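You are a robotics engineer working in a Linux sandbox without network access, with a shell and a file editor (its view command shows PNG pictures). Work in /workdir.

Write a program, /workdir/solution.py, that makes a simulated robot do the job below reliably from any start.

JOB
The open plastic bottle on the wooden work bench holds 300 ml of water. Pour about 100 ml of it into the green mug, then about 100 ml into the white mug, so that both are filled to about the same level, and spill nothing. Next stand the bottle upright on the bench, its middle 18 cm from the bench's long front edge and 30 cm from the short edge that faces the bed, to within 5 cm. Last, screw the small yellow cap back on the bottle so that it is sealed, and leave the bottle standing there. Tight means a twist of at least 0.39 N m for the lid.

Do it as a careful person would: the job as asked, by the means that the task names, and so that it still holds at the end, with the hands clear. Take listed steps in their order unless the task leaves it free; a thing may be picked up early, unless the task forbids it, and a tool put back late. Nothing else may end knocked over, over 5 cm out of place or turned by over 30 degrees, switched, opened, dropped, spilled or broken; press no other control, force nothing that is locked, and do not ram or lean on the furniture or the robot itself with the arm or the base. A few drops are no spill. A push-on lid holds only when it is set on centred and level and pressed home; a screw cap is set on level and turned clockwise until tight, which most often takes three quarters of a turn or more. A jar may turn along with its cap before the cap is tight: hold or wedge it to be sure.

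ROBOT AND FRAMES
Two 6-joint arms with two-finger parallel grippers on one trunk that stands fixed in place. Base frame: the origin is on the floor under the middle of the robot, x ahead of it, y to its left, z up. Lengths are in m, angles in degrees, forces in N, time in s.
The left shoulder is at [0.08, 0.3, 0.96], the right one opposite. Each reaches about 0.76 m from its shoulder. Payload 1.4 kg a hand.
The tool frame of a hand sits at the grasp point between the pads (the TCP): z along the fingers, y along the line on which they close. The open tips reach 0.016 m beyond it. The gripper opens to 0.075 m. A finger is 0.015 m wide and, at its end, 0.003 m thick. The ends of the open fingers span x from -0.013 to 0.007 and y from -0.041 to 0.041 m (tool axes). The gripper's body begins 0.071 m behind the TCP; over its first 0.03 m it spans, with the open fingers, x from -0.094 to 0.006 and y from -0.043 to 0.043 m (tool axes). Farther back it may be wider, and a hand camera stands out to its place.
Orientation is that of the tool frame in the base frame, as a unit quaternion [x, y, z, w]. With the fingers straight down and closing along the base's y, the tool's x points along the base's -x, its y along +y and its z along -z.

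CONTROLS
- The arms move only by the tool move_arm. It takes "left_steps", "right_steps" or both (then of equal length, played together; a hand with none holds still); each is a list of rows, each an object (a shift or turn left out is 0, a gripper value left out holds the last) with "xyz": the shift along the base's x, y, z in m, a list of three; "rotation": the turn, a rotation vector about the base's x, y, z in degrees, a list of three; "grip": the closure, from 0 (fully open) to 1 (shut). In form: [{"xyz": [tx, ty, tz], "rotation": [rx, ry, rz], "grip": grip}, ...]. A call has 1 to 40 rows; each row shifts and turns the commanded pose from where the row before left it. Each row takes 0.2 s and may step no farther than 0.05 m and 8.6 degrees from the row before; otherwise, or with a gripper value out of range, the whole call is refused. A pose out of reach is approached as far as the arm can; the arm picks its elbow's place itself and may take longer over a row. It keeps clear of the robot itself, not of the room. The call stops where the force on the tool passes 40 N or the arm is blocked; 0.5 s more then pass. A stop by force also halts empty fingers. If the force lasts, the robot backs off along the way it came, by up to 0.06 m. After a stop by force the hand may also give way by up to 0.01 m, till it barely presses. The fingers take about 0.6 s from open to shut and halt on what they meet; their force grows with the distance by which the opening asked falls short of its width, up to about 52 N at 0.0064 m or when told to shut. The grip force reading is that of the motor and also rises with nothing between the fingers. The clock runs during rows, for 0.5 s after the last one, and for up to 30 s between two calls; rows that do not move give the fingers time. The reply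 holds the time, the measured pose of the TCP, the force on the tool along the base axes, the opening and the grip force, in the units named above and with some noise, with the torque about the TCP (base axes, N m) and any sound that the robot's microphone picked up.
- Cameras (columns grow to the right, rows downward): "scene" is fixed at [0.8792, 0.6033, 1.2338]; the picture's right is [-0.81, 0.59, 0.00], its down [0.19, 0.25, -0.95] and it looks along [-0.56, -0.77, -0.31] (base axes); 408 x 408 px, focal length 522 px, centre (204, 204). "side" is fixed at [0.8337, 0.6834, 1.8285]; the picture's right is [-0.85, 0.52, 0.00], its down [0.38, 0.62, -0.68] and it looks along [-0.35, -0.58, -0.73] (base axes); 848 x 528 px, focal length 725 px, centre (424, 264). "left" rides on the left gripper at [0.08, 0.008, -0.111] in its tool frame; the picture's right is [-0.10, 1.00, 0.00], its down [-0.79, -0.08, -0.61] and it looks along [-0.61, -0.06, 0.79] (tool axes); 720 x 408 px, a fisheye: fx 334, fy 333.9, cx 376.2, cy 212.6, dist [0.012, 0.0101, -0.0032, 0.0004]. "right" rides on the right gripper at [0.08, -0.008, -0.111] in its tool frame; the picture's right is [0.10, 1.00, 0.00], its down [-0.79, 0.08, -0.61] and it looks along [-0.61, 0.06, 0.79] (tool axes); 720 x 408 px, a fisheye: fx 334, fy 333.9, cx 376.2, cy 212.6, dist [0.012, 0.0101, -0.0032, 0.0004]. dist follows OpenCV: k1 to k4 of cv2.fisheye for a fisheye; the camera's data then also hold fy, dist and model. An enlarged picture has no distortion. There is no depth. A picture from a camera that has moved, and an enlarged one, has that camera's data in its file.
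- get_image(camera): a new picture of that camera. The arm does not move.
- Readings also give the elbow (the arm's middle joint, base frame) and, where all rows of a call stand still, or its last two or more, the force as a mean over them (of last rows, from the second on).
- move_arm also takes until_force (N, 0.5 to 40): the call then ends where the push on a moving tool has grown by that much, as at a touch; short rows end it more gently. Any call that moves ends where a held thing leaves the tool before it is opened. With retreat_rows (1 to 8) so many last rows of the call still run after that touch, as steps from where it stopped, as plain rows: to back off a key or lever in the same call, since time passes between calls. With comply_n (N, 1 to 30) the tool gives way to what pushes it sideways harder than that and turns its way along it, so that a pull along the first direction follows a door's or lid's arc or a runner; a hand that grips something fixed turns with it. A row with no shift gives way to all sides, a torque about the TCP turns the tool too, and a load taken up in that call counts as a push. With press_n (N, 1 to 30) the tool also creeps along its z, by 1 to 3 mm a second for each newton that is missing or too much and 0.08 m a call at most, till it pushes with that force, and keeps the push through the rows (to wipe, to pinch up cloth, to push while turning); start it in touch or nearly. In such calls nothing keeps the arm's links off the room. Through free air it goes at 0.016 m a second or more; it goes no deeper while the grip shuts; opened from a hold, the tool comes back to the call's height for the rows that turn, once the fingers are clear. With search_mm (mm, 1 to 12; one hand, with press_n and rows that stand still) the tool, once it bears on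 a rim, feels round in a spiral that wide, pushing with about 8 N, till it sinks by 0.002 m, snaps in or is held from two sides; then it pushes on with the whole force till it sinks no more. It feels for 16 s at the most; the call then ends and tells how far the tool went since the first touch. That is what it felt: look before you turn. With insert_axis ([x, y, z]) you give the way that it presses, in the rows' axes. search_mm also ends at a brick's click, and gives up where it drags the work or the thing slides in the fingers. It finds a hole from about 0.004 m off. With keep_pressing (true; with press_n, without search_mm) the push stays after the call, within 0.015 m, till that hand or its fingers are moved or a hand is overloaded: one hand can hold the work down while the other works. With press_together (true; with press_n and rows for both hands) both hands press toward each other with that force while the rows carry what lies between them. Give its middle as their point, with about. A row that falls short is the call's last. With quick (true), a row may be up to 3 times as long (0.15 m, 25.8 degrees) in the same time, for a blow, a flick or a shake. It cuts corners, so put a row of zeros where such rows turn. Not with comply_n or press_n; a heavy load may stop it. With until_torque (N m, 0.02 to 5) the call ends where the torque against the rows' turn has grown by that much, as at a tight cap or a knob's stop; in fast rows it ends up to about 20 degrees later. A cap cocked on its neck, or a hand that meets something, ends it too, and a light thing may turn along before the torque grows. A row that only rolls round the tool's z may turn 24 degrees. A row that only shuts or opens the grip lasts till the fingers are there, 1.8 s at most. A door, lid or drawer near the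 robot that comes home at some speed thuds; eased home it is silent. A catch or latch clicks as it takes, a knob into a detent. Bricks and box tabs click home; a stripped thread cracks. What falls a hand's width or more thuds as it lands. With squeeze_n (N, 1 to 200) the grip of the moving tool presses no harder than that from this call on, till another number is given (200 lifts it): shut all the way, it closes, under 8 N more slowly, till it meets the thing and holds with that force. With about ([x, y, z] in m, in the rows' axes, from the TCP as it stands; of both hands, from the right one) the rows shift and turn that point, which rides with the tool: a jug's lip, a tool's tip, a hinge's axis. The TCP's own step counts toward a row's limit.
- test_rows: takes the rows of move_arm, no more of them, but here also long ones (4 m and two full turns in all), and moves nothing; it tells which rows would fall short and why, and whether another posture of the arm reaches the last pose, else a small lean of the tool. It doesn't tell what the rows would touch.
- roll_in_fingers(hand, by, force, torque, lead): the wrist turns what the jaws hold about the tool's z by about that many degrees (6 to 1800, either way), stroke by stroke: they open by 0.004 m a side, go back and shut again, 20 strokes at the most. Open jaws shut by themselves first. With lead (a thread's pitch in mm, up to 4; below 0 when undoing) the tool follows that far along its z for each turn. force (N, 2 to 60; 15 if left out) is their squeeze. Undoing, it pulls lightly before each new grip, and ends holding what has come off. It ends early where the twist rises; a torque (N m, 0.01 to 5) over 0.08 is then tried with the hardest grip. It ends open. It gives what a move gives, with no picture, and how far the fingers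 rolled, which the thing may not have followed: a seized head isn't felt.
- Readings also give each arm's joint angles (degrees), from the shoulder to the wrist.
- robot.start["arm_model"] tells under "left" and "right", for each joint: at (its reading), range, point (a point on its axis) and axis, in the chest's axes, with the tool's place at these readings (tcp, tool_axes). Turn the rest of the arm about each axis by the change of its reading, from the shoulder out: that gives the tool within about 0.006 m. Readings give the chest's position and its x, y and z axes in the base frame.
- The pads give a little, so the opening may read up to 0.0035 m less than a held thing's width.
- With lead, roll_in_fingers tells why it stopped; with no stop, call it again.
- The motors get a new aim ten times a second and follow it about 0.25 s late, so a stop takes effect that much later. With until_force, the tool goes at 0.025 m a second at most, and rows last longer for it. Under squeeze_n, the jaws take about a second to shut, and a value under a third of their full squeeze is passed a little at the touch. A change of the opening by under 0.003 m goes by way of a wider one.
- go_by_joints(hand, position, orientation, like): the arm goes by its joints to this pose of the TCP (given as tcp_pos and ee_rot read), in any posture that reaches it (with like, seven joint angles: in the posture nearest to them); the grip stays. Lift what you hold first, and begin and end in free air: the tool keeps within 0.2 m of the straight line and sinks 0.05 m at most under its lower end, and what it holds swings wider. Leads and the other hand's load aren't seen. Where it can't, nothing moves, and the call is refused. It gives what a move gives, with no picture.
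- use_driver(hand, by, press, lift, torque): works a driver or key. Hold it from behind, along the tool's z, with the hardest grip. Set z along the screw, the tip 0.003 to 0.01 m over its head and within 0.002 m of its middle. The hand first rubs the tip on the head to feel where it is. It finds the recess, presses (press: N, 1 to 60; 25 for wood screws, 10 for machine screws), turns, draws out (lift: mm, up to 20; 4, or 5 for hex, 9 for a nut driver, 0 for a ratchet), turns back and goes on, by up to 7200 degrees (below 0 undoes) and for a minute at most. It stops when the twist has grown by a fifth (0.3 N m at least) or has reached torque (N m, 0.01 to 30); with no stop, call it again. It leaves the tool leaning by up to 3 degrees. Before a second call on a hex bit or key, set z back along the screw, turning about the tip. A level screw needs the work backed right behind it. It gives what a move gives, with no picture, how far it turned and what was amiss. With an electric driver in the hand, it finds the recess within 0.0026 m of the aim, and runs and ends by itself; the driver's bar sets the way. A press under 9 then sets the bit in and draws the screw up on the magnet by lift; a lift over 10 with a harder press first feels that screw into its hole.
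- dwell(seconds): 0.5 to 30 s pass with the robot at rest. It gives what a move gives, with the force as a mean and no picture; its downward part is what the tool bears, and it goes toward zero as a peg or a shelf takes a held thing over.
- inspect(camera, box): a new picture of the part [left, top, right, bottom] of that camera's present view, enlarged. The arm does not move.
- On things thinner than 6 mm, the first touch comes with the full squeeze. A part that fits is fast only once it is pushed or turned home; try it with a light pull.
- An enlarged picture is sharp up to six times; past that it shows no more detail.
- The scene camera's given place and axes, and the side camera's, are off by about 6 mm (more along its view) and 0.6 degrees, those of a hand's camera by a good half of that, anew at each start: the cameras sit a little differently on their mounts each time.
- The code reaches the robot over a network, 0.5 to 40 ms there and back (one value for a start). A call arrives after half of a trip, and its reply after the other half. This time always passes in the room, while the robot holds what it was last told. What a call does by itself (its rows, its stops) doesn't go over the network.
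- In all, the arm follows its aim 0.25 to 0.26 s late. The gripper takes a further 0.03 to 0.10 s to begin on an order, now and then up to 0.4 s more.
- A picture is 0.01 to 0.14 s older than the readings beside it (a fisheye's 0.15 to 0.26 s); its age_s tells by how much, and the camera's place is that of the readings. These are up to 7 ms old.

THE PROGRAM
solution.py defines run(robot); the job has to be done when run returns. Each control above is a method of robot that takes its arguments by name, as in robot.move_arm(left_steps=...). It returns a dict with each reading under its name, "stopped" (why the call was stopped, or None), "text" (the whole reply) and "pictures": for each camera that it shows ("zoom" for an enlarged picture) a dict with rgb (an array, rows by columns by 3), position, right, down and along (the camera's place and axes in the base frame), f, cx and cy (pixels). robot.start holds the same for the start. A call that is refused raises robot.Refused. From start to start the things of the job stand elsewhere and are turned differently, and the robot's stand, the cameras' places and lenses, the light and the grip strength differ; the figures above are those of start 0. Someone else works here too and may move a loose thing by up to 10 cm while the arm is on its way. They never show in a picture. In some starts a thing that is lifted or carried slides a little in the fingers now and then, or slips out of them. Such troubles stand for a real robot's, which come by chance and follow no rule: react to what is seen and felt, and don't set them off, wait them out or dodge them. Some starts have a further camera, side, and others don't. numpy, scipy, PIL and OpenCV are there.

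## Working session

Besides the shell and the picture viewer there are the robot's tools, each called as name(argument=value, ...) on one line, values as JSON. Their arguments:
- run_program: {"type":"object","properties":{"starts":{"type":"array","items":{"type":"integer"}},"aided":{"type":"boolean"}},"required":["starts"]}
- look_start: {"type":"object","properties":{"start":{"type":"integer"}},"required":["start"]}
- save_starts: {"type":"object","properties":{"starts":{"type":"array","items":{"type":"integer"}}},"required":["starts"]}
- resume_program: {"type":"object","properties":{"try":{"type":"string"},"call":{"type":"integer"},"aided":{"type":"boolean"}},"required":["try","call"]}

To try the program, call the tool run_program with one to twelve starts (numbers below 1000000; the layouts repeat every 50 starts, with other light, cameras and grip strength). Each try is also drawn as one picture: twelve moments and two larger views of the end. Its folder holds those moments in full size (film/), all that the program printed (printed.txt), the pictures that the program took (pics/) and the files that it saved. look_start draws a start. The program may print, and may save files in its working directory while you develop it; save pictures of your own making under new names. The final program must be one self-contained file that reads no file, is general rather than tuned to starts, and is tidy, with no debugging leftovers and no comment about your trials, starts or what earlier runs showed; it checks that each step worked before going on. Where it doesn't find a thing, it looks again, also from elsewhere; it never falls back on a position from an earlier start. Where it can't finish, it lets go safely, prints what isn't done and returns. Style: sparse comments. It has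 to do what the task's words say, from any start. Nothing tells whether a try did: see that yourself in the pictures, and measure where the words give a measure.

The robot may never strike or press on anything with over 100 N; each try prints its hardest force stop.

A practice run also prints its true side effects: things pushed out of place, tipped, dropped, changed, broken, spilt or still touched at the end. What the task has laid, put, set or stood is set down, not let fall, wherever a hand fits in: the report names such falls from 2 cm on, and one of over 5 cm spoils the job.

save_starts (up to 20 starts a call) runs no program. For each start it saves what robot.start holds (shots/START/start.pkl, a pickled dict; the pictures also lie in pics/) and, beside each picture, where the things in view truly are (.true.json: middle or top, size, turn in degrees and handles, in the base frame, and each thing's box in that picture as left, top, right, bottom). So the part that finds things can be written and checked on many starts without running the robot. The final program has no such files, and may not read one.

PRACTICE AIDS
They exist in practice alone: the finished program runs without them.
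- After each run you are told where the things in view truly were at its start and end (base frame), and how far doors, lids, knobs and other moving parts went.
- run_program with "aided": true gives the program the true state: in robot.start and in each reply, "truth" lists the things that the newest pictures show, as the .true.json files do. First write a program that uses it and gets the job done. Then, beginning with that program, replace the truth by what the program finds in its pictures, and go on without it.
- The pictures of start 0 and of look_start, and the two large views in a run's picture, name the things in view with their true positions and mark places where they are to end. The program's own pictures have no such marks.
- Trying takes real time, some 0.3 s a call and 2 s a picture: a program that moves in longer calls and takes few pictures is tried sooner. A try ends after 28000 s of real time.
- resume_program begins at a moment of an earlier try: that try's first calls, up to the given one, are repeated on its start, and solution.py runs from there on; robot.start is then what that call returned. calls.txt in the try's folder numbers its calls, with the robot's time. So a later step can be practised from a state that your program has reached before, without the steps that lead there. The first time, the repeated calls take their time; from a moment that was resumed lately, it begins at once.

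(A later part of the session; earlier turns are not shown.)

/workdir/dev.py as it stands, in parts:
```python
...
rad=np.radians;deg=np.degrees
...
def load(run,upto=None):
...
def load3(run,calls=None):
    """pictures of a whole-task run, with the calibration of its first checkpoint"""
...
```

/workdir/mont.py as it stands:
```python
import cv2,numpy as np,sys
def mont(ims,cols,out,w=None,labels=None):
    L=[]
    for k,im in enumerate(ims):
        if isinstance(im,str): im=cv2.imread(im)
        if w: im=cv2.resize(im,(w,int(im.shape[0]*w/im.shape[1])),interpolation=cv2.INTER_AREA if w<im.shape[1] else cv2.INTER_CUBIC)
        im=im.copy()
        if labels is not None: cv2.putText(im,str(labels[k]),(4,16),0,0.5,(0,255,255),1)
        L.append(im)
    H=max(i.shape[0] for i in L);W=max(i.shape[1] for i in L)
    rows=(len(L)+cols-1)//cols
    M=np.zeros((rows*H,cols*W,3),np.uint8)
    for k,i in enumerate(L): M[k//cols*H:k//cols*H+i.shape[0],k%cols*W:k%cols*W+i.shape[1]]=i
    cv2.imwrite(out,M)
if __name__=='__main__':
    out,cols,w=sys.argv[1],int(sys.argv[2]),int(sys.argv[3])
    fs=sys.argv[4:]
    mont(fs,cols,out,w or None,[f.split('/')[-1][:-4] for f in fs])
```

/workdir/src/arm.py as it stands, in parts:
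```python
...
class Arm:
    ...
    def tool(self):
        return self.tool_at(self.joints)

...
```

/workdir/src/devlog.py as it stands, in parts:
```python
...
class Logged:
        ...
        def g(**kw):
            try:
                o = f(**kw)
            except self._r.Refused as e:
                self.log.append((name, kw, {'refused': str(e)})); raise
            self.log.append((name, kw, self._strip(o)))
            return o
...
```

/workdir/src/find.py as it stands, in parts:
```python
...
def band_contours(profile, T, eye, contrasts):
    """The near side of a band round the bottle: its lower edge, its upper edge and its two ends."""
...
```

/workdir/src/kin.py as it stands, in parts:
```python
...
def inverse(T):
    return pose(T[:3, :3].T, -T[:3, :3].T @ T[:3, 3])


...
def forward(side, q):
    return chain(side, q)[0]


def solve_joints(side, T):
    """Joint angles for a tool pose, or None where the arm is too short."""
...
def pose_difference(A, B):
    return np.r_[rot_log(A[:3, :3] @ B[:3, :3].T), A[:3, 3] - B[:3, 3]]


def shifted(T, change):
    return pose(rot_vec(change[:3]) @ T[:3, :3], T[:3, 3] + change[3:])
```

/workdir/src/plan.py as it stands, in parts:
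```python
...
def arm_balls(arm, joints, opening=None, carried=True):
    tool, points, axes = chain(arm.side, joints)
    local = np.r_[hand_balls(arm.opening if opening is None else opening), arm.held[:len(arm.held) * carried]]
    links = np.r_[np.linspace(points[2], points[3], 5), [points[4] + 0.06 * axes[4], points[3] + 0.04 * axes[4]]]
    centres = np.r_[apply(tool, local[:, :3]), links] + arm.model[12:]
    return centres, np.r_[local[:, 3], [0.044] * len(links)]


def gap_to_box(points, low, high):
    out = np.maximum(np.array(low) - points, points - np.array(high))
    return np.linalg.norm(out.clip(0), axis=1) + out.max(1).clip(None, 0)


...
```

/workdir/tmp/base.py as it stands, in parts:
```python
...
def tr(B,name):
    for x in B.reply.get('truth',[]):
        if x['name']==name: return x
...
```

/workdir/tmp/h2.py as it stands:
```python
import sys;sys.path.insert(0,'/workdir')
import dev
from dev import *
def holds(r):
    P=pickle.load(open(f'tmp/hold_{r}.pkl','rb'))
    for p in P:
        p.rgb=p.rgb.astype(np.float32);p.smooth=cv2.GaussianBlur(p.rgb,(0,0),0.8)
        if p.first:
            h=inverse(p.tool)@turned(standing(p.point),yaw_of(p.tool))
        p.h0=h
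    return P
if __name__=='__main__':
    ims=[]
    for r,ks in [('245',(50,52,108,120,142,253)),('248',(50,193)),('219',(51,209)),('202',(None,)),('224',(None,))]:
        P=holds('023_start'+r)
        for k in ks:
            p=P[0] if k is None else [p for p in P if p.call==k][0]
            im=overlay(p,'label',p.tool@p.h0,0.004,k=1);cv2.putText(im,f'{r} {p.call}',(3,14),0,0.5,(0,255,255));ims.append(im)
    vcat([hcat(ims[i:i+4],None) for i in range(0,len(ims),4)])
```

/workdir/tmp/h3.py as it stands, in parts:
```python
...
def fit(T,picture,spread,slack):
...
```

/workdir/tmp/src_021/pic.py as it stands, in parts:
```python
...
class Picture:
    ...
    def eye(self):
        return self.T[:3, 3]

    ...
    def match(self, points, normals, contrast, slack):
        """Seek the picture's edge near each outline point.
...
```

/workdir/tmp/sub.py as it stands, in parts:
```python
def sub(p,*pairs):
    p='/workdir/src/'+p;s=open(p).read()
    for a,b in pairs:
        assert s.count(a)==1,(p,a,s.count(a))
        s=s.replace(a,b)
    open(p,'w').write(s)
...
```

View /workdir/tmp/m.png

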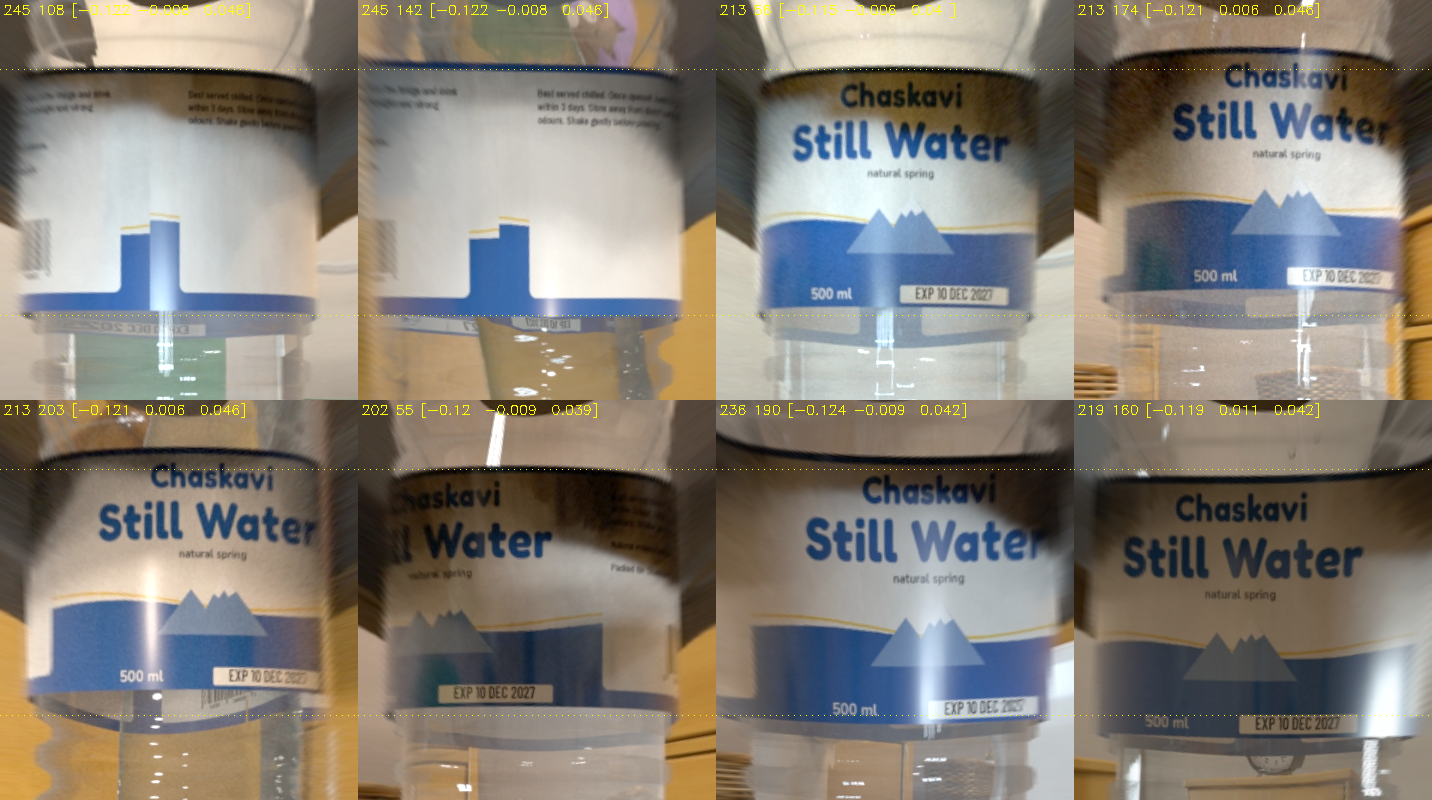

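```bash
cd /workdir; cat > tmp/h5.py <<'EOF'
import sys;sys.path.insert(0,'/workdir');sys.path.insert(0,'/workdir/tmp')
import h3
from h3 import *
def darker(i,o): return (o-i)@[1,-0.5,1]/0.25
ALL={r:holds('023_start'+r) for r in '202 207 211 213 219 224 229 236 245 248'.split()}
def trial(r0,lo,hi,c=darker,V=0,spread=[0.02,0.1,0.001,0.01,0.002,0.02]):
    h3.cont=lambda T,p:band_contours([(r0,lo-0.092),(r0,hi-0.092)],T,p.eye,[c,c,unlike])
    E=[]
    for r,P in ALL.items():
        for p in P:
            if not V and not p.first and p.call%3: continue
            if p.first: h=h0=p.h0
            T,sh=fit(p.tool@h@M,p,np.array(spread),0.005)
            hn=inverse(p.tool)@T@inverse(M)
            if p.first: ref=h=hn
            d=pose_difference(inverse(M)@inverse(h0 if p.first else ref)@hn@M,np.eye(4))*[57,57,57,1e3,1e3,1e3]
            if V and (p.first or np.abs(d).max()>1.5 or min(sh[:2])<0.6): print(r,p.call,'F' if p.first else ' ',d.round(1),np.round(sh,2),round(deg(math.acos(T[2,2])),1),round(deg(math.acos(min(1,(p.tool@h0)[2,2]))),1),p.tr and p.tr['tilt'])
            E.append(np.r_[p.first,d,sh])
    E=np.array(E)
    for f in (1,0): print(r0,lo,hi,f,np.median(E[E[:,0]==f],0)[1:].round(2),np.percentile(np.abs(E[E[:,0]==f]-np.median(E[E[:,0]==f],0)),80,axis=0)[1:7].round(2))
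if __name__=='__main__':
  for r0 in (0.032,0.0315,0.031,0.0305):
    for hi in (0.111,0.1105): trial(r0,0.062,hi)
EOF
python3 tmp/h5.py
```

```text
0.032 0.062 0.111 1 [ 0.13  2.98 -0.   -1.03  0.27 -0.44  0.71  0.79  0.  ] [0.33 0.66 0.   0.47 0.47 1.4 ]
0.032 0.062 0.111 0 [-0.02  0.72 -0.   -0.75 -0.14 -0.87  0.67  0.83  0.  ] [0.22 1.86 0.   0.83 0.28 0.48]
0.032 0.062 0.1105 1 [ 0.13  3.02  0.   -1.79  0.26 -0.82  0.67  0.79  0.  ] [0.33 0.65 0.   0.58 0.45 1.53]
0.032 0.062 0.1105 0 [-0.02  0.66 -0.   -0.74 -0.13 -0.95  0.62  0.79  0.  ] [0.18 1.67 0.   0.77 0.26 0.65]
0.0315 0.062 0.111 1 [ 0.11  2.42 -0.   -1.17  0.28 -0.04  0.75  0.88  0.  ] [0.35 0.64 0.   0.6  0.45 1.38]
0.0315 0.062 0.111 0 [-0.02  0.51 -0.   -0.67 -0.1  -0.8   0.71  0.88  0.  ] [0.17 1.82 0.   0.56 0.19 0.49]
0.0315 0.062 0.1105 1 [ 0.12  2.85 -0.   -2.28  0.2  -0.44  0.71  0.83  0.  ] [0.33 0.73 0.   0.47 0.45 1.33]
0.0315 0.062 0.1105 0 [-0.02  0.7  -0.   -0.77 -0.12 -0.87  0.67  0.83  0.  ] [0.2  1.92 0.   0.72 0.26 0.54]
0.031 0.062 0.111 1 [ 0.16  1.36 -0.   -0.96  0.28  0.94  0.79  0.92  0.  ] [0.43 0.98 0.   0.61 0.45 1.07]
0.031 0.062 0.111 0 [ 0.02  0.05 -0.   -0.33 -0.08 -0.33  0.75  0.92  0.  ] [0.17 1.75 0.   0.59 0.17 0.58]
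0.031 0.062 0.1105 1 [ 0.12  2.01 -0.   -2.2   0.23  0.07  0.75  0.88  0.  ] [0.36 0.61 0.   0.65 0.49 1.34]
0.031 0.062 0.1105 0 [ 0.    0.53 -0.   -0.62 -0.1  -0.65  0.71  0.88  0.  ] [0.15 1.88 0.   0.51 0.17 0.59]
0.0305 0.062 0.111 1 [ 0.19  0.45 -0.   -0.79  0.28  1.54  0.81  0.96  0.12] [0.46 0.53 0.   0.6  0.4  1.38]
0.0305 0.062 0.111 0 [ 0.01 -0.32 -0.   -0.05 -0.04 -0.04  0.79  0.96  0.12] [0.18 1.54 0.   0.82 0.09 0.44]
0.0305 0.062 0.1105 1 [ 0.19  0.85 -0.   -1.97  0.26  1.05  0.79  0.94  0.09] [0.46 0.89 0.   0.66 0.43 1.24]
0.0305 0.062 0.1105 0 [ 0.01 -0.2  -0.   -0.18 -0.06 -0.15  0.75  0.92  0.12] [0.17 1.72 0.   0.67 0.14 0.6 ]
```

```bash
cd /workdir; cat > tmp/h6.py <<'EOF'
import sys;sys.path.insert(0,'/workdir');sys.path.insert(0,'/workdir/tmp')
from h5 import *
for r0 in (0.0305,0.0302,0.030,0.0297):
    for hi in (0.111,0.1115): trial(r0,0.062,hi)
EOF
python3 tmp/h6.py
```

```text
0.0305 0.062 0.111 1 [ 0.19  0.45 -0.   -0.79  0.28  1.54  0.81  0.96  0.12] [0.46 0.53 0.   0.6  0.4  1.38]
0.0305 0.062 0.111 0 [ 0.01 -0.32 -0.   -0.05 -0.04 -0.04  0.79  0.96  0.12] [0.18 1.54 0.   0.82 0.09 0.44]
0.0305 0.062 0.1115 1 [ 0.15  0.48 -0.    0.13  0.31  1.54  0.83  0.96  0.12] [0.46 0.55 0.   0.55 0.43 1.69]
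0.0305 0.062 0.1115 0 [-0.01 -0.08  0.   -0.3  -0.04 -0.26  0.79  0.96  0.12] [0.18 1.54 0.   0.49 0.08 0.4 ]
0.0302 0.062 0.111 1 [ 0.14  0.45 -0.   -1.04  0.27  1.34  0.83  0.96  0.12] [0.45 0.53 0.   0.55 0.44 1.67]
0.0302 0.062 0.111 0 [-0.01 -0.07  0.   -0.3  -0.05 -0.25  0.79  0.96  0.12] [0.17 1.49 0.   0.45 0.08 0.36]
0.0302 0.062 0.1115 1 [ 0.14  0.46  0.   -0.33  0.3   1.41  0.83  0.96  0.16] [0.45 0.61 0.   0.72 0.46 1.59]
0.0302 0.062 0.1115 0 [-0.03 -0.24 -0.   -0.31 -0.03 -0.25  0.79  0.96  0.19] [0.18 1.26 0.   0.65 0.09 0.56]
0.03 0.062 0.111 1 [ 0.14  0.56  0.   -1.35  0.26  1.23  0.83  0.96  0.12] [0.45 0.49 0.   0.65 0.47 1.59]
0.03 0.062 0.111 0 [-0.02 -0.11 -0.   -0.33 -0.03 -0.26  0.79  0.96  0.19] [0.17 1.5  0.   0.52 0.11 0.48]
0.03 0.062 0.1115 1 [ 0.15  0.31  0.   -0.64  0.3   1.56  0.85  0.98  0.12] [0.45 0.84 0.   0.65 0.47 1.51]
0.03 0.062 0.1115 0 [-0.02 -0.47 -0.   -0.26 -0.   -0.18  0.83  1.    0.12] [0.18 1.26 0.   0.79 0.09 0.78]
0.0297 0.062 0.111 1 [ 0.16  0.17  0.   -1.79  0.29  1.41  0.85  0.98  0.12] [0.45 0.89 0.   0.62 0.53 1.47]
0.0297 0.062 0.111 0 [-0.02 -0.4  -0.   -0.28 -0.01 -0.21  0.83  1.    0.12] [0.2  1.28 0.   0.81 0.08 0.79]
0.0297 0.062 0.1115 1 [ 0.18 -0.53  0.   -0.36  0.31  1.97  0.88  1.    0.06] [0.38 1.02 0.   0.79 0.46 1.37]
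0.0297 0.062 0.1115 0 [-0.04 -0.3  -0.   -0.11 -0.03  0.05  0.88  1.    0.06] [0.28 1.35 0.   0.91 0.1  0.85]
```

```bash
cd /workdir
cat > tmp/h6.py <<'EOF'
import sys;sys.path.insert(0,'/workdir');sys.path.insert(0,'/workdir/tmp')
from h5 import *
trial(0.0302,0.0632,0.1127,V=1)
EOF
python3 tmp/h6.py
```

```text
202 55 F [-0.   1.  -0.  -0.3  0.4  0.3] [0.92 1.   0.19] 1.0 0.0 0
207 57 F [ 0.4  0.   0.  -0.1 -0.4  1.5] [0.96 0.92 0.06] 0.4 0.0 0
211 54 F [ 0.4  0.4 -0.  -0.1  0.6  0. ] [0.92 1.   0.19] 0.6 0.0 0
211 173 F [-0.4  0.5 -0.   0.5 -0.1  2.7] [0.79 1.   0.  ] 0.6 0.0 0
213 56 F [ 0.4 -0.4 -0.   0.7 -0.2  1.5] [0.83 0.96 0.12] 0.6 0.0 0
213 174 F [-0.2 -6.5 -0.  -4.6  0.1 -0.5] [0.75 0.25 0.19] 6.5 0.0 0
213 177   [-0.1 -1.8  0.  -0.2  0.2  0.8] [0.75 0.21 0.12] 8.3 1.0 1
213 179   [-0.2 -1.5  0.  -1.4 -0.   0.6] [0.83 0.21 0.19] 7.2 0.9 2
213 182   [-0.2 -1.8  0.  -1.3  0.1  0.8] [0.88 0.17 0.25] 8.9 0.7 1
213 185   [-0.2 -1.3 -0.  -1.9  0.   0.5] [0.75 0.25 0.  ] 8.2 0.4 1
213 190   [ 0.5 -0.5 -0.  -1.6  0.8  0.4] [0.38 0.21 0.12] 49.4 53.9 55
213 193   [ 0.2  0.1 -0.  -1.8 -0.3  0.1] [0.33 0.25 0.12] 67.8 72.2 74
213 203   [-0.2 -2.1  0.  -1.8  0.1  0.7] [0.33 0.25 0.25] 80.6 86.9 88
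213 212   [-0.1 -2.6  0.  -1.3  0.3  0.8] [0.25 0.21 0.19] 82.9 89.5 91
213 221   [ 0.  -3.7 -0.  -0.8  0.4  0.9] [0.33 0.25 0.31] 83.9 91.1 93
213 237   [ -0.1 -11.3  -0.    0.2   0.8   4.1] [1.   0.21 0.25] 17.3 1.0 1
213 240   [-0.2 -8.2  0.   0.2 -0.6  3. ] [0.58 0.21 0.19] 14.9 0.1 1
219 51 F [ 0.   0.7  0.  -0.8  0.1 -1.5] [0.71 0.96 0.19] 0.8 0.0 0
219 160   [-0.4  2.  -0.  -0.9 -0.3 -1.3] [0.46 0.71 0.12] 3.5 0.8 3
219 163   [-0.5  1.7 -0.  -0.7 -0.5 -1.2] [0.5  0.62 0.12] 3.1 0.6 3
219 166   [-0.5  2.1 -0.  -1.1 -0.5 -1.5] [0.5  0.62 0.12] 2.7 0.5 4
219 169   [-0.4  1.4  0.  -0.4 -0.7 -0.9] [0.5  0.62 0.12] 1.8 0.6 4
219 209 F [ 0.7  0.9  0.  -0.3  0.5  1.9] [0.75 1.   0.12] 1.2 0.0 0
219 217   [-0.2 -1.  -0.  -2.2 -0.1  0.4] [0.79 0.96 0.12] 0.8 0.8 1
219 220   [-0.4 -4.2  0.  -8.2 -0.1 -2.2] [0.83 0.83 0.12] 2.8 0.8 3
219 258 F [ 0.1  0.2 -0.  -0.4  0.3  1.1] [0.83 1.   0.12] 0.2 0.0 0
224 60 F [ 0.6  1.1  0.  -0.8  0.5  2.6] [0.92 1.   0.12] 1.3 0.0 0
224 140   [-0.1 -1.5 -0.  -1.1 -0.   0.2] [0.79 0.96 0.12] 0.3 0.9 1
224 161   [-0.  -1.5 -0.  -1.  -0.1  0.3] [0.67 0.96 0.12] 87.8 87.7 87
224 170   [ 0.  -1.6 -0.  -1.  -0.1  0.3] [0.71 0.96 0.12] 90.0 89.9 89
224 179   [ 0.  -1.5 -0.  -1.  -0.1  0.3] [0.67 0.96 0.12] 91.8 91.6 91
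224 216   [-0.4 -3.1 -0.  -2.7 -0.1 -0.2] [0.67 0.92 0.12] 1.9 0.9 3
224 219   [-0.4 -3.1 -0.  -2.8 -0.1 -0.3] [0.75 0.92 0.12] 1.9 0.3 3
224 222   [-0.4 -3.1 -0.  -2.8 -0.  -0.3] [0.71 0.92 0.12] 2.0 0.1 3
229 47 F [ 0.2  0.5 -0.  -0.3 -0.1 -0.2] [0.92 0.96 0.06] 0.5 0.0 0
236 70 F [0.6 0.5 0.  0.1 0.3 1.7] [0.75 0.96 0.12] 0.8 0.0 0
236 177   [ 0.2 -1.5 -0.   0.1 -0.   0.3] [0.75 0.96 0.19] 72.0 73.3 72
236 187   [-0.4 -7.3 -0.   3.   0.4  5.5] [0.46 0.83 0.  ] 3.7 5.4 3
236 190   [-0.4 -7.3 -0.   3.   0.4  5.5] [0.46 0.83 0.  ] 3.4 5.0 3
236 193   [-0.4 -7.4 -0.   3.1  0.4  5.5] [0.46 0.83 0.  ] 3.1 4.8 2
236 196   [-0.4 -7.3 -0.   3.   0.4  5.5] [0.46 0.83 0.  ] 2.5 4.7 1
236 199   [-0.4 -7.4 -0.   3.   0.5  5.5] [0.46 0.83 0.  ] 2.7 4.3 1
236 202   [-0.4 -6.7 -0.   1.2  0.5  4.7] [0.42 0.79 0.  ] 2.7 3.6 0
236 205   [-0.4 -6.6 -0.   1.2  0.4  4.6] [0.42 0.75 0.  ] 2.7 3.4 0
245 50 F [ 0.1  1.2  0.  -1.   0.1 -0.7] [0.79 0.96 0.25] 1.2 0.0 0
245 52   [-0.1  0.3 -0.  -3.1 -0.5  3. ] [0.   0.04 0.12] 1.1 0.6 1
245 108 F [ 0.  -0.1 -0.  -0.4  0.8  0.1] [0.88 0.92 0.06] 0.1 0.0 0
245 120   [-0.3 -1.  -0.  -2.8 -0.2 -1.1] [0.96 0.88 0.25] 54.5 55.1 54
245 123   [-0.2 -1.9 -0.  -2.4 -0.1 -0.6] [0.96 0.88 0.19] 69.5 70.7 70
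245 133   [-0.3 -1.2 -0.  -2.7 -0.1 -1. ] [0.83 0.92 0.25] 78.0 78.7 78
245 142   [-0.2 -1.4 -0.  -2.6 -0.1 -0.9] [0.88 0.92 0.25] 79.5 80.4 80
245 187 F [ 0.1  1.   0.  -1.4  0.6 -0.7] [0.83 0.92 0.25] 1.0 0.0 0
245 253   [ 0.1 -3.   0.  -2.   0.1  0.3] [0.88 0.88 0.  ] 0.2 1.8 0
245 300 F [-0.2  0.3 -0.  -0.7  0.6 -0.1] [0.79 0.96 0.19] 0.4 0.0 0
245 312   [-0.1  0.7  0.  -0.6  0.  -0.6] [0.54 0.96 0.19] 54.6 54.1 54
245 315   [-0.1  0.2 -0.  -0.2  0.1 -0.2] [0.58 0.96 0.19] 72.0 71.9 72
245 334   [-0.   0.9  0.  -0.8  0.  -0.8] [0.58 0.96 0.19] 89.8 89.0 89
248 50 F [ 0.2  0.3  0.  -0.3 -1.1 -1.1] [0.88 1.   0.19] 0.4 0.0 0
248 99   [-0.3 -1.7 -0.  -1.  -0.2 -0.4] [0.83 0.92 0.12] 85.6 86.7 85
248 137   [ 0.  -1.7  0.  -1.  -0.2 -0.5] [0.83 0.92 0.19] 1.7 2.9 1
248 140   [-0.1 -1.5  0.  -1.1 -0.2 -0.6] [0.83 0.92 0.19] 1.6 2.5 1
248 143   [-0.1 -1.6  0.  -1.  -0.2 -0.5] [0.88 0.92 0.19] 2.2 3.4 2
248 146   [-0.2 -1.8  0.  -0.9 -0.2 -0.3] [0.88 0.92 0.19] 1.4 2.8 1
248 149   [-0.2 -2.1  0.  -0.8 -0.2 -0.2] [0.88 0.92 0.19] 0.8 2.4 1
248 152   [-0.2 -2.1  0.  -0.8 -0.2 -0.2] [0.88 0.92 0.12] 0.7 2.4 1
248 193 F [ 0.5  0.7  0.  -0.3  0.7  1.4] [0.92 0.96 0.19] 0.9 0.0 0
248 198   [-0.5 -2.2 -0.  -0.3 -0.2 -2. ] [0.92 0.96 0.12] 0.4 1.1 1
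248 201   [-0.4 -2.4 -0.  -0.8 -0.3 -6.3] [0.79 0.88 0.31] 1.1 1.0 3
248 204   [-0.5 -2.8 -0.  -0.6 -0.3 -6. ] [0.88 0.92 0.31] 1.6 0.5 3
248 207   [-0.3 -2.3  0.  -0.9 -0.3 -6.4] [0.79 0.88 0.38] 1.0 0.5 3
248 210   [-0.2  1.1 -0.   0.  -0.4 -5.7] [0.   0.33 0.31] 2.4 0.7 3
248 215   [-0.1 -1.4 -0.  -0.9 -0.5  0.1] [0.04 0.08 0.19] 58.8 59.0 54
0.0302 0.0632 0.1127 1 [ 0.14  0.46  0.   -0.34  0.31  0.22  0.83  0.96  0.16] [0.45 0.6  0.   0.74 0.46 1.59]
0.0302 0.0632 0.1127 0 [ 0.01 -0.2  -0.   -0.25 -0.   -0.15  0.79  0.96  0.19] [0.12 1.1  0.   0.71 0.09 0.57]
```

```bash
cd /workdir; cat tmp/lg.py; for a in "236 183 190" "219 152 161" "224 208 217" "248 193 202"; do set -- $a; echo == $a; grep -E "hold|TROUBLE|^grip|fill|stood" runs/023_start$1/say.txt | awk -v a=$2 -v b=$3 '$1=="hold" && $2>=a-12 && $2<=b+4' | cut -c1-130; done
```

```text
import sys,pickle,numpy as np
np.set_printoptions(precision=3,suppress=True,linewidth=200)
L=pickle.load(open(sys.argv[1]+'/log.pkl','rb'));a,b=int(sys.argv[2]),int(sys.argv[3]);side=sys.argv[4]
for k,(n,kw,o) in enumerate(L):
    if a<=k<=b and n in('move_arm','dwell'):
        t={x['name']:x for x in o.get('truth',[])}
        f=lambda n:(t[n]['centre'],t[n]['tilt'],t[n]['yaw']) if n in t else ''
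        rows=kw.get(side+'_steps')
        nt=o.get('notes',{})
        print(k,o.get('time'),len(rows) if rows else '-',rows[-1].get('grip','') if rows else '',np.array(nt['tool'][side][:3,3]) if nt else '',o[side+'_grip_width'],o[side+'_ft_force'],*f('water bottle' if len(sys.argv)<6 else sys.argv[5]),o['stopped'] or '')
== 236 183 190
  hold 175 0.9193 0.0001 1.2228 0.0596 [ 0.5899 -0.3155  0.8718] 54.3353 <[0.594, -0.312, 0.872] 54 -23>
  hold 178 0.888 0.0001 1.1771 0.0596 [ 0.5884 -0.3268  0.8624] 72.3246 <[0.593, -0.324, 0.862] 72 -17>
  hold 188 0.8641 0.0069 4.9972 0.0578 [ 0.536  -0.2899  0.8696] 2.1325 <[0.54, -0.287, 0.869] 3 -36>
  hold 191 0.8616 0.0071 4.7468 0.0578 [ 0.4935 -0.2481  0.8697] 1.6725 <[0.497, -0.246, 0.87] 3 -35>
  hold 194 0.8622 0.0071 4.6544 0.0578 [ 0.4618 -0.2035  0.8718] 1.0733 <[0.465, -0.202, 0.872] 2 -35>
== 219 152 161
  hold 149 0.9556 0.0001 0.1951 0.0582 [0.4814 0.4676 0.9502] 1.2989 <[0.484, 0.466, 0.949] 2 -150>
  hold 152 0.9583 0.0 0.2828 0.0582 [0.5115 0.426  0.9841] 0.3313 <[0.513, 0.425, 0.983] 1 -147>
  hold 155 0.9584 0.0002 0.1224 0.0582 [0.5387 0.3674 0.9828] 0.4571 <[0.54, 0.366, 0.982] 1 -143>
  hold 158 0.9541 0.0002 0.1516 0.0582 [0.5271 0.3086 0.9834] 0.4962 <[0.527, 0.308, 0.982] 1 -142>
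  hold 161 0.9354 0.0053 4.1585 0.0576 [0.5101 0.2529 0.9813] 3.4357 <[0.51, 0.252, 0.98] 3 -137>
  hold 164 0.9322 0.0053 4.1845 0.0576 [0.4995 0.1951 0.9816] 3.6171 <[0.498, 0.195, 0.98] 3 -136>
== 224 208 217
  hold 217 0.8436 0.0028 3.0869 0.058 [ 0.3921 -0.0201  0.8935] 2.6086 <[0.392, -0.02, 0.895] 3 -135>
  hold 220 0.8513 0.0028 3.1471 0.058 [0.4373 0.0289 0.8949] 2.9095 <[0.437, 0.03, 0.896] 3 -124>
== 248 193 202
  hold 197 0.9472 0.0003 0.2144 0.0585 [0.4542 0.1664 0.8863] 0.1555 <[0.45, 0.168, 0.885] 0 63>
  hold 199 0.7756 0.002 2.2143 0.0585 [0.431  0.1097 0.8768] 1.4104 <[0.428, 0.111, 0.875] 1 50>
  hold 202 0.5596 0.006 2.7575 0.0585 [0.4064 0.0569 0.8752] 2.344 <[0.405, 0.057, 0.874] 3 36>
  hold 205 0.595 0.0055 3.5894 0.0585 [0.3831 0.0048 0.8786] 3.1571 <[0.382, 0.004, 0.878] 3 21>
```

```bash
cd /workdir; python3 tmp/lg.py runs/023_start236 179 190 right | cut -c1-150; echo; python3 tmp/lg.py runs/023_start248 190 204 left | cut -c1-150; echo;  python3 tmp/lg.py runs/023_start224 205 217 right | cut -c1-150; python3 tmp/lg.py runs/023_start224 205 217 left | cut -c1-150; grep -E "TROUBLE|^grip|fill|stood|^cap|seat|sight|review" runs/023_start224/say.txt | tail -75 | cut -c1-150 | grep -v "sight ring"
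```

```text
179 208.6 22  [ 0.59  -0.343  0.869] 0.0596 [-4.7, -1.4, -1.2] [0.592, -0.325, 0.876] 85 -12.0 
181 209.6 2  [ 0.589 -0.335  0.85 ] 0.0596 [2.4, 0.7, -0.5] [0.59, -0.317, 0.858] 76 -14.0 
182 211.1 -   0.0596 [1.1, 1.8, -0.8] [0.59, -0.317, 0.857] 76 -14.0 
184 219.6 37  [ 0.594 -0.32   0.866] 0.058 [-1.1, 0.5, -0.1] [0.586, -0.326, 0.882] 3 -36.0 
185 225.7 -  [ 0.594 -0.32   0.866] 0.058 [0.3, 0.3, -0.3] [0.586, -0.326, 0.881] 3 -36.0 
186 228.6 8  [ 0.548 -0.281  0.856] 0.0578 [5.9, -2.1, -5.8] [0.54, -0.287, 0.869] 3 -36.0 
189 230.8 7  [ 0.505 -0.239  0.856] 0.0578 [3.4, -1.1, -2.3] [0.497, -0.246, 0.87] 3 -35.0 

190 224.2 -  [0.335 0.3   1.092] 0.0751 [-0.1, -1.1, -1.3] [0.451, 0.168, 0.866] 0 63.0 
191 224.9 -  [0.335 0.3   1.092] 0.0751 [0.0, -0.6, -1.7] [0.451, 0.168, 0.866] 0 63.0 
192 227.0 -  [0.335 0.3   1.093] 0.0751 [-0.7, -0.3, -1.0] [0.451, 0.168, 0.867] 0 63.0 
194 229.0 -  [0.335 0.3   1.093] 0.0751 [0.3, -0.3, -1.0] [0.449, 0.167, 0.874] 1 63.0 
195 229.8 -  [0.335 0.3   1.093] 0.0751 [-0.4, -1.0, -1.7] [0.45, 0.168, 0.885] 0 63.0 
197 233.0 -  [0.335 0.3   1.093] 0.0751 [-0.6, -1.3, -0.8] [0.428, 0.111, 0.875] 1 50.0 
200 235.2 -  [0.335 0.3   1.093] 0.0751 [0.5, -0.7, -0.5] [0.405, 0.057, 0.874] 3 36.0 
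203 237.4 -  [0.335 0.3   1.093] 0.0751 [0.5, -1.4, -1.1] [0.382, 0.004, 0.878] 3 21.0 

205 198.5 1  [ 0.338 -0.057  0.881] 0.0581 [-3.4, 1.1, -0.7] [0.35, -0.071, 0.883] 93 -119.0 
207 199.3 1  [ 0.337 -0.057  0.882] 0.0581 [-3.4, 0.4, -0.3] [0.35, -0.071, 0.884] 93 -119.0 
209 200.5 3  [ 0.339 -0.058  0.865] 0.0581 [4.3, 0.6, -2.4] [0.351, -0.073, 0.869] 86 -123.0 
210 202.0 -   0.0581 [3.6, 0.5, -3.0] [0.351, -0.073, 0.869] 86 -123.0 
212 210.6 40  [ 0.36  -0.066  0.879] 0.058 [0.9, 0.2, 1.1] [0.353, -0.073, 0.897] 11 -146.0 
213 213.6 12  [ 0.36  -0.066  0.876] 0.058 [0.3, -0.6, 1.2] [0.349, -0.071, 0.892] 3 -146.0 
214 219.5 -  [ 0.36  -0.066  0.875] 0.058 [1.0, -1.2, 1.1] [0.349, -0.071, 0.892] 3 -146.0 
215 222.3 9  [ 0.403 -0.015  0.878] 0.058 [-2.6, -2.3, 0.2] [0.392, -0.02, 0.895] 3 -135.0 
205 198.5 -  [ 0.465 -0.077  1.048] 0.0751 [-1.3, 0.1, 1.2] [0.35, -0.071, 0.883] 93 -119.0 
207 199.3 -  [ 0.465 -0.077  1.047] 0.0751 [-0.7, 1.1, 1.2] [0.35, -0.071, 0.884] 93 -119.0 
209 200.5 -  [ 0.465 -0.077  1.047] 0.0751 [-1.2, 0.8, 0.9] [0.351, -0.073, 0.869] 86 -123.0 
210 202.0 -   0.0751 [0.1, 0.7, 0.9] [0.351, -0.073, 0.869] 86 -123.0 
212 210.6 -  [ 0.465 -0.077  1.047] 0.0751 [-0.7, 1.8, 0.4] [0.353, -0.073, 0.897] 11 -146.0 
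213 213.6 -  [ 0.465 -0.077  1.047] 0.0751 [-1.3, 0.5, 0.6] [0.349, -0.071, 0.892] 3 -146.0 
214 219.5 27  [0.321 0.294 1.09 ] 0.0751 [0.1, -1.3, -0.8] [0.349, -0.071, 0.892] 3 -146.0 
215 222.3 -  [0.321 0.294 1.09 ] 0.0751 [-0.1, -1.3, -2.1] [0.392, -0.02, 0.895] 3 -135.0 
  review 380 2 (0.83, 1) (0.76, 1) (0.72, 134) (0.88, 2)
  review 384 4 (0.8, 0) (0.67, 1) (0.64, 0) (0.9, 2)
  review 390 2 (0.83, 0) (0.84, 3) (0.65, 2) (0.91, 2)
  review 393 2 (0.79, 4) (0.83, 3) (0.6, 2) (0.87, 3)
  review 396 2 (0.69, 8) (0.76, 2) (0.62, 2) (0.73, 5)
  review 399 2 (0.63, 1) (0.53, 5) (0.56, 2) (0.81, 9)
  review 402 2 (0.69, 0) (0.27, 7) (0.51, 2) (0.58, 2)
  sight label [0.4571 0.0507 0.76  ] [0.4564 0.0521 0.763 ] 0.9062 1.0 1
  sight label [0.4562 0.0518 0.76  ] [0.4573 0.052  0.763 ] 0.7969 1.0 1
grip right 0.0596 31.2 <[0.457, 0.051, 0.867] 0 -117>
  review 416 1 (0.0, 0) (0.32, 135) (0.32, 20) (0.82, 3)
  review 418 1 (0.0, 0) (0.14, 157) (0.11, 58) (0.77, 5)
  review 420 1 (0.2, 189) (0.1, 112) (0.15, 157) (0.79, 3)
  review 422 1 (0.17, 137) (0.32, 139) (0.36, 169) (0.7, 1)
  review 424 1 (0.0, 0) (0.46, 174) (0.64, 136) (0.5, 4)
TROUBLE 424 472.8 the bottle does not show where it was
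  review 433 2 (0.83, 1) (0.76, 1) (0.71, 133) (0.88, 2)
  review 437 4 (0.81, 1) (0.66, 1) (0.66, 1) (0.91, 3)
  review 443 2 (0.82, 1) (0.85, 2) (0.65, 1) (0.88, 2)
  review 446 2 (0.77, 5) (0.82, 2) (0.58, 1) (0.88, 5)
  review 449 2 (0.72, 7) (0.75, 1) (0.61, 0) (0.78, 7)
  review 452 2 (0.63, 6) (0.5, 14) (0.52, 1) (0.62, 5)
  review 455 2 (0.69, 1) (0.28, 6) (0.51, 1) (0.58, 3)
  sight label [0.4592 0.0508 0.76  ] [0.4569 0.0511 0.7633] 0.9219 1.0 1
  sight label [0.4571 0.0512 0.76  ] [0.4573 0.0516 0.7628] 0.75 1.0 1
grip right 0.0599 29.2 <[0.457, 0.052, 0.867] 0 -115>
  review 467 1 (0.0, 0) (0.31, 137) (0.19, 5) (0.85, 4)
  review 469 1 (0.0, 0) (0.12, 121) (0.0, 3) (0.81, 4)
  review 471 1 (0.0, 0) (0.24, 151) (0.0, 0) (0.85, 8)
  review 473 1 (0.17, 135) (0.35, 162) (0.35, 163) (0.66, 5)
  review 475 1 (0.0, 0) (0.4, 141) (0.62, 138) (0.56, 3)
TROUBLE 475 539.7 the bottle does not show where it was
  review 484 2 (0.84, 1) (0.75, 2) (0.71, 135) (0.89, 1)
  review 488 4 (0.81, 1) (0.63, 1) (0.64, 1) (0.9, 2)
  review 494 2 (0.84, 1) (0.85, 2) (0.65, 1) (0.88, 2)
  review 497 2 (0.8, 4) (0.81, 3) (0.62, 1) (0.87, 3)
  review 500 2 (0.74, 6) (0.75, 2) (0.63, 1) (0.85, 5)
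  review 503 2 (0.65, 5) (0.58, 2) (0.56, 1) (0.6, 6)
  review 506 2 (0.69, 1) (0.28, 5) (0.49, 1) (0.56, 1)
  sight label [0.4588 0.0513 0.76  ] [0.4567 0.0515 0.7633] 0.8906 1.0 1
  sight label [0.4569 0.0516 0.76  ] [0.4574 0.0522 0.763 ] 0.75 1.0 1
grip right 0.0599 29.8 <[0.458, 0.051, 0.867] 0 -114>
  review 517 1 (0.11, 109) (0.31, 137) (0.29, 13) (0.82, 2)
  review 519 1 (0.0, 0) (0.19, 156) (0.17, 8) (0.79, 10)
  review 521 1 (0.0, 0) (0.21, 147) (0.0, 0) (0.82, 7)
  review 523 1 (0.16, 140) (0.28, 136) (0.36, 172) (0.81, 7)
  review 525 1 (0.0, 0) (0.38, 134) (0.63, 135) (0.66, 2)
TROUBLE 525 605.5 the bottle does not show where it was
  review 534 2 (0.83, 2) (0.76, 3) (0.7, 131) (0.88, 3)
  review 538 4 (0.8, 1) (0.68, 2) (0.65, 1) (0.9, 5)
  review 544 2 (0.79, 1) (0.84, 2) (0.63, 1) (0.89, 3)
  review 547 2 (0.77, 5) (0.82, 3) (0.59, 1) (0.91, 5)
  review 550 2 (0.73, 6) (0.77, 2) (0.6, 2) (0.76, 6)
  review 553 2 (0.65, 5) (0.51, 19) (0.53, 3) (0.6, 5)
  review 556 2 (0.64, 1) (0.3, 8) (0.5, 3) (0.58, 4)
  sight label [0.4606 0.0524 0.76  ] [0.4575 0.0519 0.7628] 0.9219 1.0 1
  sight label [0.4579 0.0523 0.76  ] [0.4577 0.0518 0.763 ] 0.75 1.0 1
grip right 0.0601 31.0 <[0.458, 0.051, 0.866] 0 -112>
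  review 570 1 (0.0, 0) (0.28, 132) (0.21, 4) (0.87, 4)
  review 572 1 (0.0, 0) (0.19, 71) (0.15, 6) (0.79, 7)
  review 574 1 (0.0, 0) (0.24, 128) (0.15, 145) (0.79, 6)
  review 576 1 (0.15, 132) (0.33, 135) (0.25, 177) (0.77, 2)
  review 578 1 (0.0, 0) (0.46, 163) (0.53, 135) (0.49, 10)
  sight cap [0.6378 0.1287 0.76  ] [0.6439 0.1312 0.7588] 0.8125 1.0 1
cap left 0.0302 [0.0135 0.     0.0173] 42.0 <[0.639, 0.128, 0.767] 0 -91>
  sight cap [0.4613 0.0565 0.9694] [0.4658 0.0491 0.966 ] 0.425 0.9 13
seat 0.0 0.0079 [0.4622 0.0572 0.9678] <[0.458, 0.052, 0.973] 1 -136> <[0.457, 0.052, 0.867] 0 -112>
  review 668 2 (0.82, 2) (0.76, 2) (0.73, 6) -
```

```bash
cd /workdir; cat > tmp/tx.py <<'EOF'
import sys,pickle,re,collections,glob
C=collections.Counter();ex={}
for run in sys.argv[1:]:
    try: L=pickle.load(open(run+'/log.pkl','rb'))
    except Exception: continue
    for k,(n,kw,o) in enumerate(L):
        for l in o.get('text','').split('\n')+[o.get('refused','')]:
            if re.match(r'(left|right)_|time|chest|head pan',l): continue
            key=re.sub(r'[-\d.]+','#',l)[:110];C[key]+=1;ex.setdefault(key,(run[-12:],k))
for k,v in C.most_common(25): print(v,k,ex[k])
EOF
python3 tmp/tx.py runs/02[0-3]*; cat tmp/t31.py; cat tmp/sub.py
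```

```text
7758  ('s/020_start0', 0)
2441 right joints allow a turn about the tool's z of: [#, #] ('s/020_start0', 1)
2253 left joints allow a turn about the tool's z of: [#, #] ('s/020_start0', 1)
1665 taken ('s/020_start0', 3)
1414 # times; it has an f, cx and cy of its own ('s/020_start0', 48)
28 right hand out of reach, approached as far as the arm can: row # (row #: joint # at its end (# is at the shoul ('023_start248', 245)
5 right hand out of reach, approached as far as the arm can: row # (row #: the arm would meet the robot's body;  ('023_start248', 223)
1 heard: crack ('/022_start45', 90)
1 right hand out of reach, approached as far as the arm can: row # (row #: the arm can't take that pose from thi ('023_start248', 242)
import sys;sys.path.insert(0,'/workdir')
from dev import *
say=lambda *a:None
def multi(name,T,p):
    best=None
    for a,b in grid((-0.016,0.017),(-0.016,0.017),0.008):
        r=fit_pose(name,moved(T,p.T[:3,:2]@[a,b]),p,NEARBY,0.005)
        if best is None or r[1]>best[1]+0.02: best=r
    return best
for run in sys.argv[1:]:
    job,P,L=load3('runs/'+run,lambda j,n,kw:n=='inspect')
    print(run,{a:deg(x.model[:6]).round(1) for a,x in job.body.arms.items()})
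    for k,p in P.items():
        pt=p.notes['point'];r=p.notes['radius']
        name={0.055:'label',0.034:'cap' if pt[2]<0.8 else 'ring'}.get(r)
        if not name: continue
        t={x['name']:x for x in p.truth}.get('lid' if name=='cap' else 'water bottle')
        if not t: continue
        T=standing(t['centre'])
        S,share,_=multi(name,T,p)
        d=p.T[:3,:3].T@(S[:3,3]-T[:3,3])*1000
        print(k,p.arm.side,name,round(share,2),'err cam',d.round(1),'exp',(p.T[:3,:3].T@(S[:3,3]-standing(pt)[:3,3])*1000).round(1),'q',deg(p.q).round(1),'F',L[k][2].get(p.arm.side+'_ft_force'))
def sub(p,*pairs):
    p='/workdir/src/'+p;s=open(p).read()
    for a,b in pairs:
        assert s.count(a)==1,(p,a,s.count(a))
        s=s.replace(a,b)
    open(p,'w').write(s)
def fn(p,name,new):
    import re
    p='/workdir/src/'+p;s=open(p).read()
    m=list(re.finditer(r'^( *)def %s\(.*?\n(?=\n+\\1?\\S|\\Z)'%name,s,re.S|re.M)) if 0 else None
    L=s.split('\n');i=[k for k,l in enumerate(L) if l.lstrip().startswith('def '+name+'(')];assert len(i)==1,(name,i);i=i[0]
    ind=len(L[i])-len(L[i].lstrip());j=i+1
    while j<len(L) and (not L[j].strip() or len(L[j])-len(L[j].lstrip())>ind): j+=1
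    while not L[j-1].strip(): j-=1
    L[i:j]=new.strip('\n').split('\n') if new.strip() else []
    if not new.strip(): del L[i]
    open(p,'w').write('\n'.join(L))
```

```bash
cd /workdir; cat > tmp/t40.py <<'EOF'
import sys;sys.path.insert(0,'/workdir')
import dev
from dev import *
job,P,L=load3('runs/023_start248',set())
b=job.body;arm=b.arms['right']
for k in (222,223):
    n,kw,o=L[k];print(k,n,len(kw.get('right_steps',[])),[l for l in o['text'].split('\n') if 'reach' in l],o['right_tcp_pos'])
q=L[222][2]['notes']['aim']['right'];T=forward('right',q)
for i,r in enumerate(L[223][1]['right_steps']):
    T=shifted(T,np.r_[rad(r['rotation']),r['xyz']]);q=solve_joints('right',T)
    j=q+arm.model[:6];c,rr=arm_balls(arm,j,0.075,False);g=gap_to_box(c,(-1.0,-0.45,0.0),(0.16,0.45,0.92))-rr
    c2,_=arm_balls(arm,q,0.075,False);c2-=arm.model[12:];g2=gap_to_box(c2,(-1.0,-0.45,0.0),(0.16,0.45,0.92))-rr
    print(i+1,T[:3,3],deg(q).round(0),round(g.min(),3),g.argmin(),len(g),c[g.argmin()],round(g2.min(),3))
print(deg(arm.model[:6]),arm.model[12:])
print([ (k,v) for k,v in L[0][2].items() if k not in('text','truth','pictures','arm_model') and not k.startswith(('left','right'))])
EOF
python3 tmp/t40.py
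```

```text
222 move_arm 2 [] [0.3498, -0.0744, 0.8604]
223 move_arm 26 ["right hand out of reach, approached as far as the arm can: row 9 (row 9: the arm would meet the robot's body; short by 0.004 m and 0.0 degrees)"] [0.3214, -0.0704, 0.8527]
1 [ 0.349 -0.074  0.86 ] [ 57.  14.  47.  -6. -58.  54.] 0.037 34 42 [ 0.218 -0.039  0.83 ] 0.026
2 [ 0.346 -0.074  0.86 ] [ 58.  14.  47.  -5. -58.  55.] 0.035 34 42 [ 0.216 -0.038  0.83 ] 0.023
3 [ 0.341 -0.072  0.86 ] [ 59.  13.  47.  -3. -58.  57.] 0.03 34 42 [ 0.211 -0.037  0.83 ] 0.019
4 [ 0.337 -0.071  0.859] [ 60.  13.  47.  -2. -59.  58.] 0.026 34 42 [ 0.207 -0.036  0.83 ] 0.015
5 [ 0.333 -0.07   0.859] [ 60.  13.  46.  -0. -59.  60.] 0.022 34 42 [ 0.203 -0.035  0.83 ] 0.01
6 [ 0.328 -0.069  0.859] [ 61.  13.  46.   2. -59.  61.] 0.018 34 42 [ 0.199 -0.033  0.83 ] 0.006
7 [ 0.324 -0.068  0.859] [ 62.  13.  46.   3. -60.  63.] 0.014 34 42 [ 0.195 -0.032  0.83 ] 0.002
8 [ 0.32  -0.067  0.858] [ 63.  13.  46.   5. -60.  64.] 0.01 34 42 [ 0.191 -0.031  0.83 ] -0.002
9 [ 0.316 -0.066  0.858] [ 64.  13.  45.   6. -60.  66.] 0.006 34 42 [ 0.187 -0.03   0.83 ] -0.006
10 [ 0.312 -0.065  0.858] [ 64.  13.  45.   8. -61.  67.] 0.003 34 42 [ 0.184 -0.029  0.83 ] -0.01
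11 [ 0.309 -0.064  0.858] [ 65.  13.  45.  10. -61.  69.] -0.001 34 42 [ 0.18  -0.028  0.83 ] -0.014
12 [ 0.305 -0.063  0.857] [ 66.  14.  44.  11. -61.  71.] -0.004 34 42 [ 0.177 -0.027  0.83 ] -0.018
13 [ 0.302 -0.062  0.859] [ 66.  13.  44.  13. -61.  72.] -0.007 34 42 [ 0.174 -0.026  0.832] -0.021
14 [ 0.298 -0.062  0.86 ] [ 67.  13.  44.  15. -62.  73.] -0.01 34 42 [ 0.171 -0.025  0.833] -0.024
15 [ 0.295 -0.061  0.861] [ 68.  13.  43.  17. -62.  75.] -0.013 34 42 [ 0.168 -0.025  0.835] -0.027
16 [ 0.292 -0.06   0.863] [ 68.  13.  43.  19. -62.  76.] -0.016 34 42 [ 0.165 -0.024  0.836] -0.03
17 [ 0.289 -0.059  0.864] [ 69.  13.  42.  20. -62.  78.] -0.019 34 42 [ 0.162 -0.023  0.838] -0.034
18 [ 0.286 -0.059  0.865] [ 70.  13.  42.  22. -62.  79.] -0.022 34 42 [ 0.159 -0.022  0.839] -0.037
19 [ 0.282 -0.058  0.867] [ 70.  13.  41.  24. -62.  81.] -0.025 34 42 [ 0.156 -0.021  0.841] -0.04
20 [ 0.279 -0.057  0.868] [ 71.  13.  41.  26. -62.  82.] -0.028 34 42 [ 0.153 -0.02   0.842] -0.043
21 [ 0.276 -0.056  0.87 ] [ 71.  13.  40.  28. -62.  83.] -0.031 34 42 [ 0.15  -0.02   0.844] -0.046
22 [ 0.273 -0.056  0.871] [ 72.  13.  39.  30. -62.  85.] -0.034 34 42 [ 0.147 -0.019  0.845] -0.049
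23 [ 0.27  -0.055  0.872] [ 73.  13.  39.  32. -63.  86.] -0.037 34 42 [ 0.144 -0.018  0.847] -0.052
24 [ 0.267 -0.054  0.874] [ 73.  13.  38.  34. -63.  88.] -0.04 34 42 [ 0.141 -0.017  0.849] -0.055
25 [ 0.265 -0.054  0.875] [ 74.  13.  38.  35. -63.  89.] -0.042 34 42 [ 0.139 -0.017  0.85 ] -0.057
26 [ 0.264 -0.054  0.875] [ 74.  13.  38.  35. -63.  89.] -0.043 34 42 [ 0.138 -0.016  0.85 ] -0.058
[ 0.093 -0.283  0.444  2.727 -2.857  0.783] [ 0.012  0.008 -0.003]
[('stopped', None), ('time', 0.0), ('chest position', [-0.0001, -0.0001, 0.9599]), ('chest axes', [[1.0, 0.0, 0.0], [0.0, 1.0, 0.0], [0.0, 0.0, 1.0]])]
```

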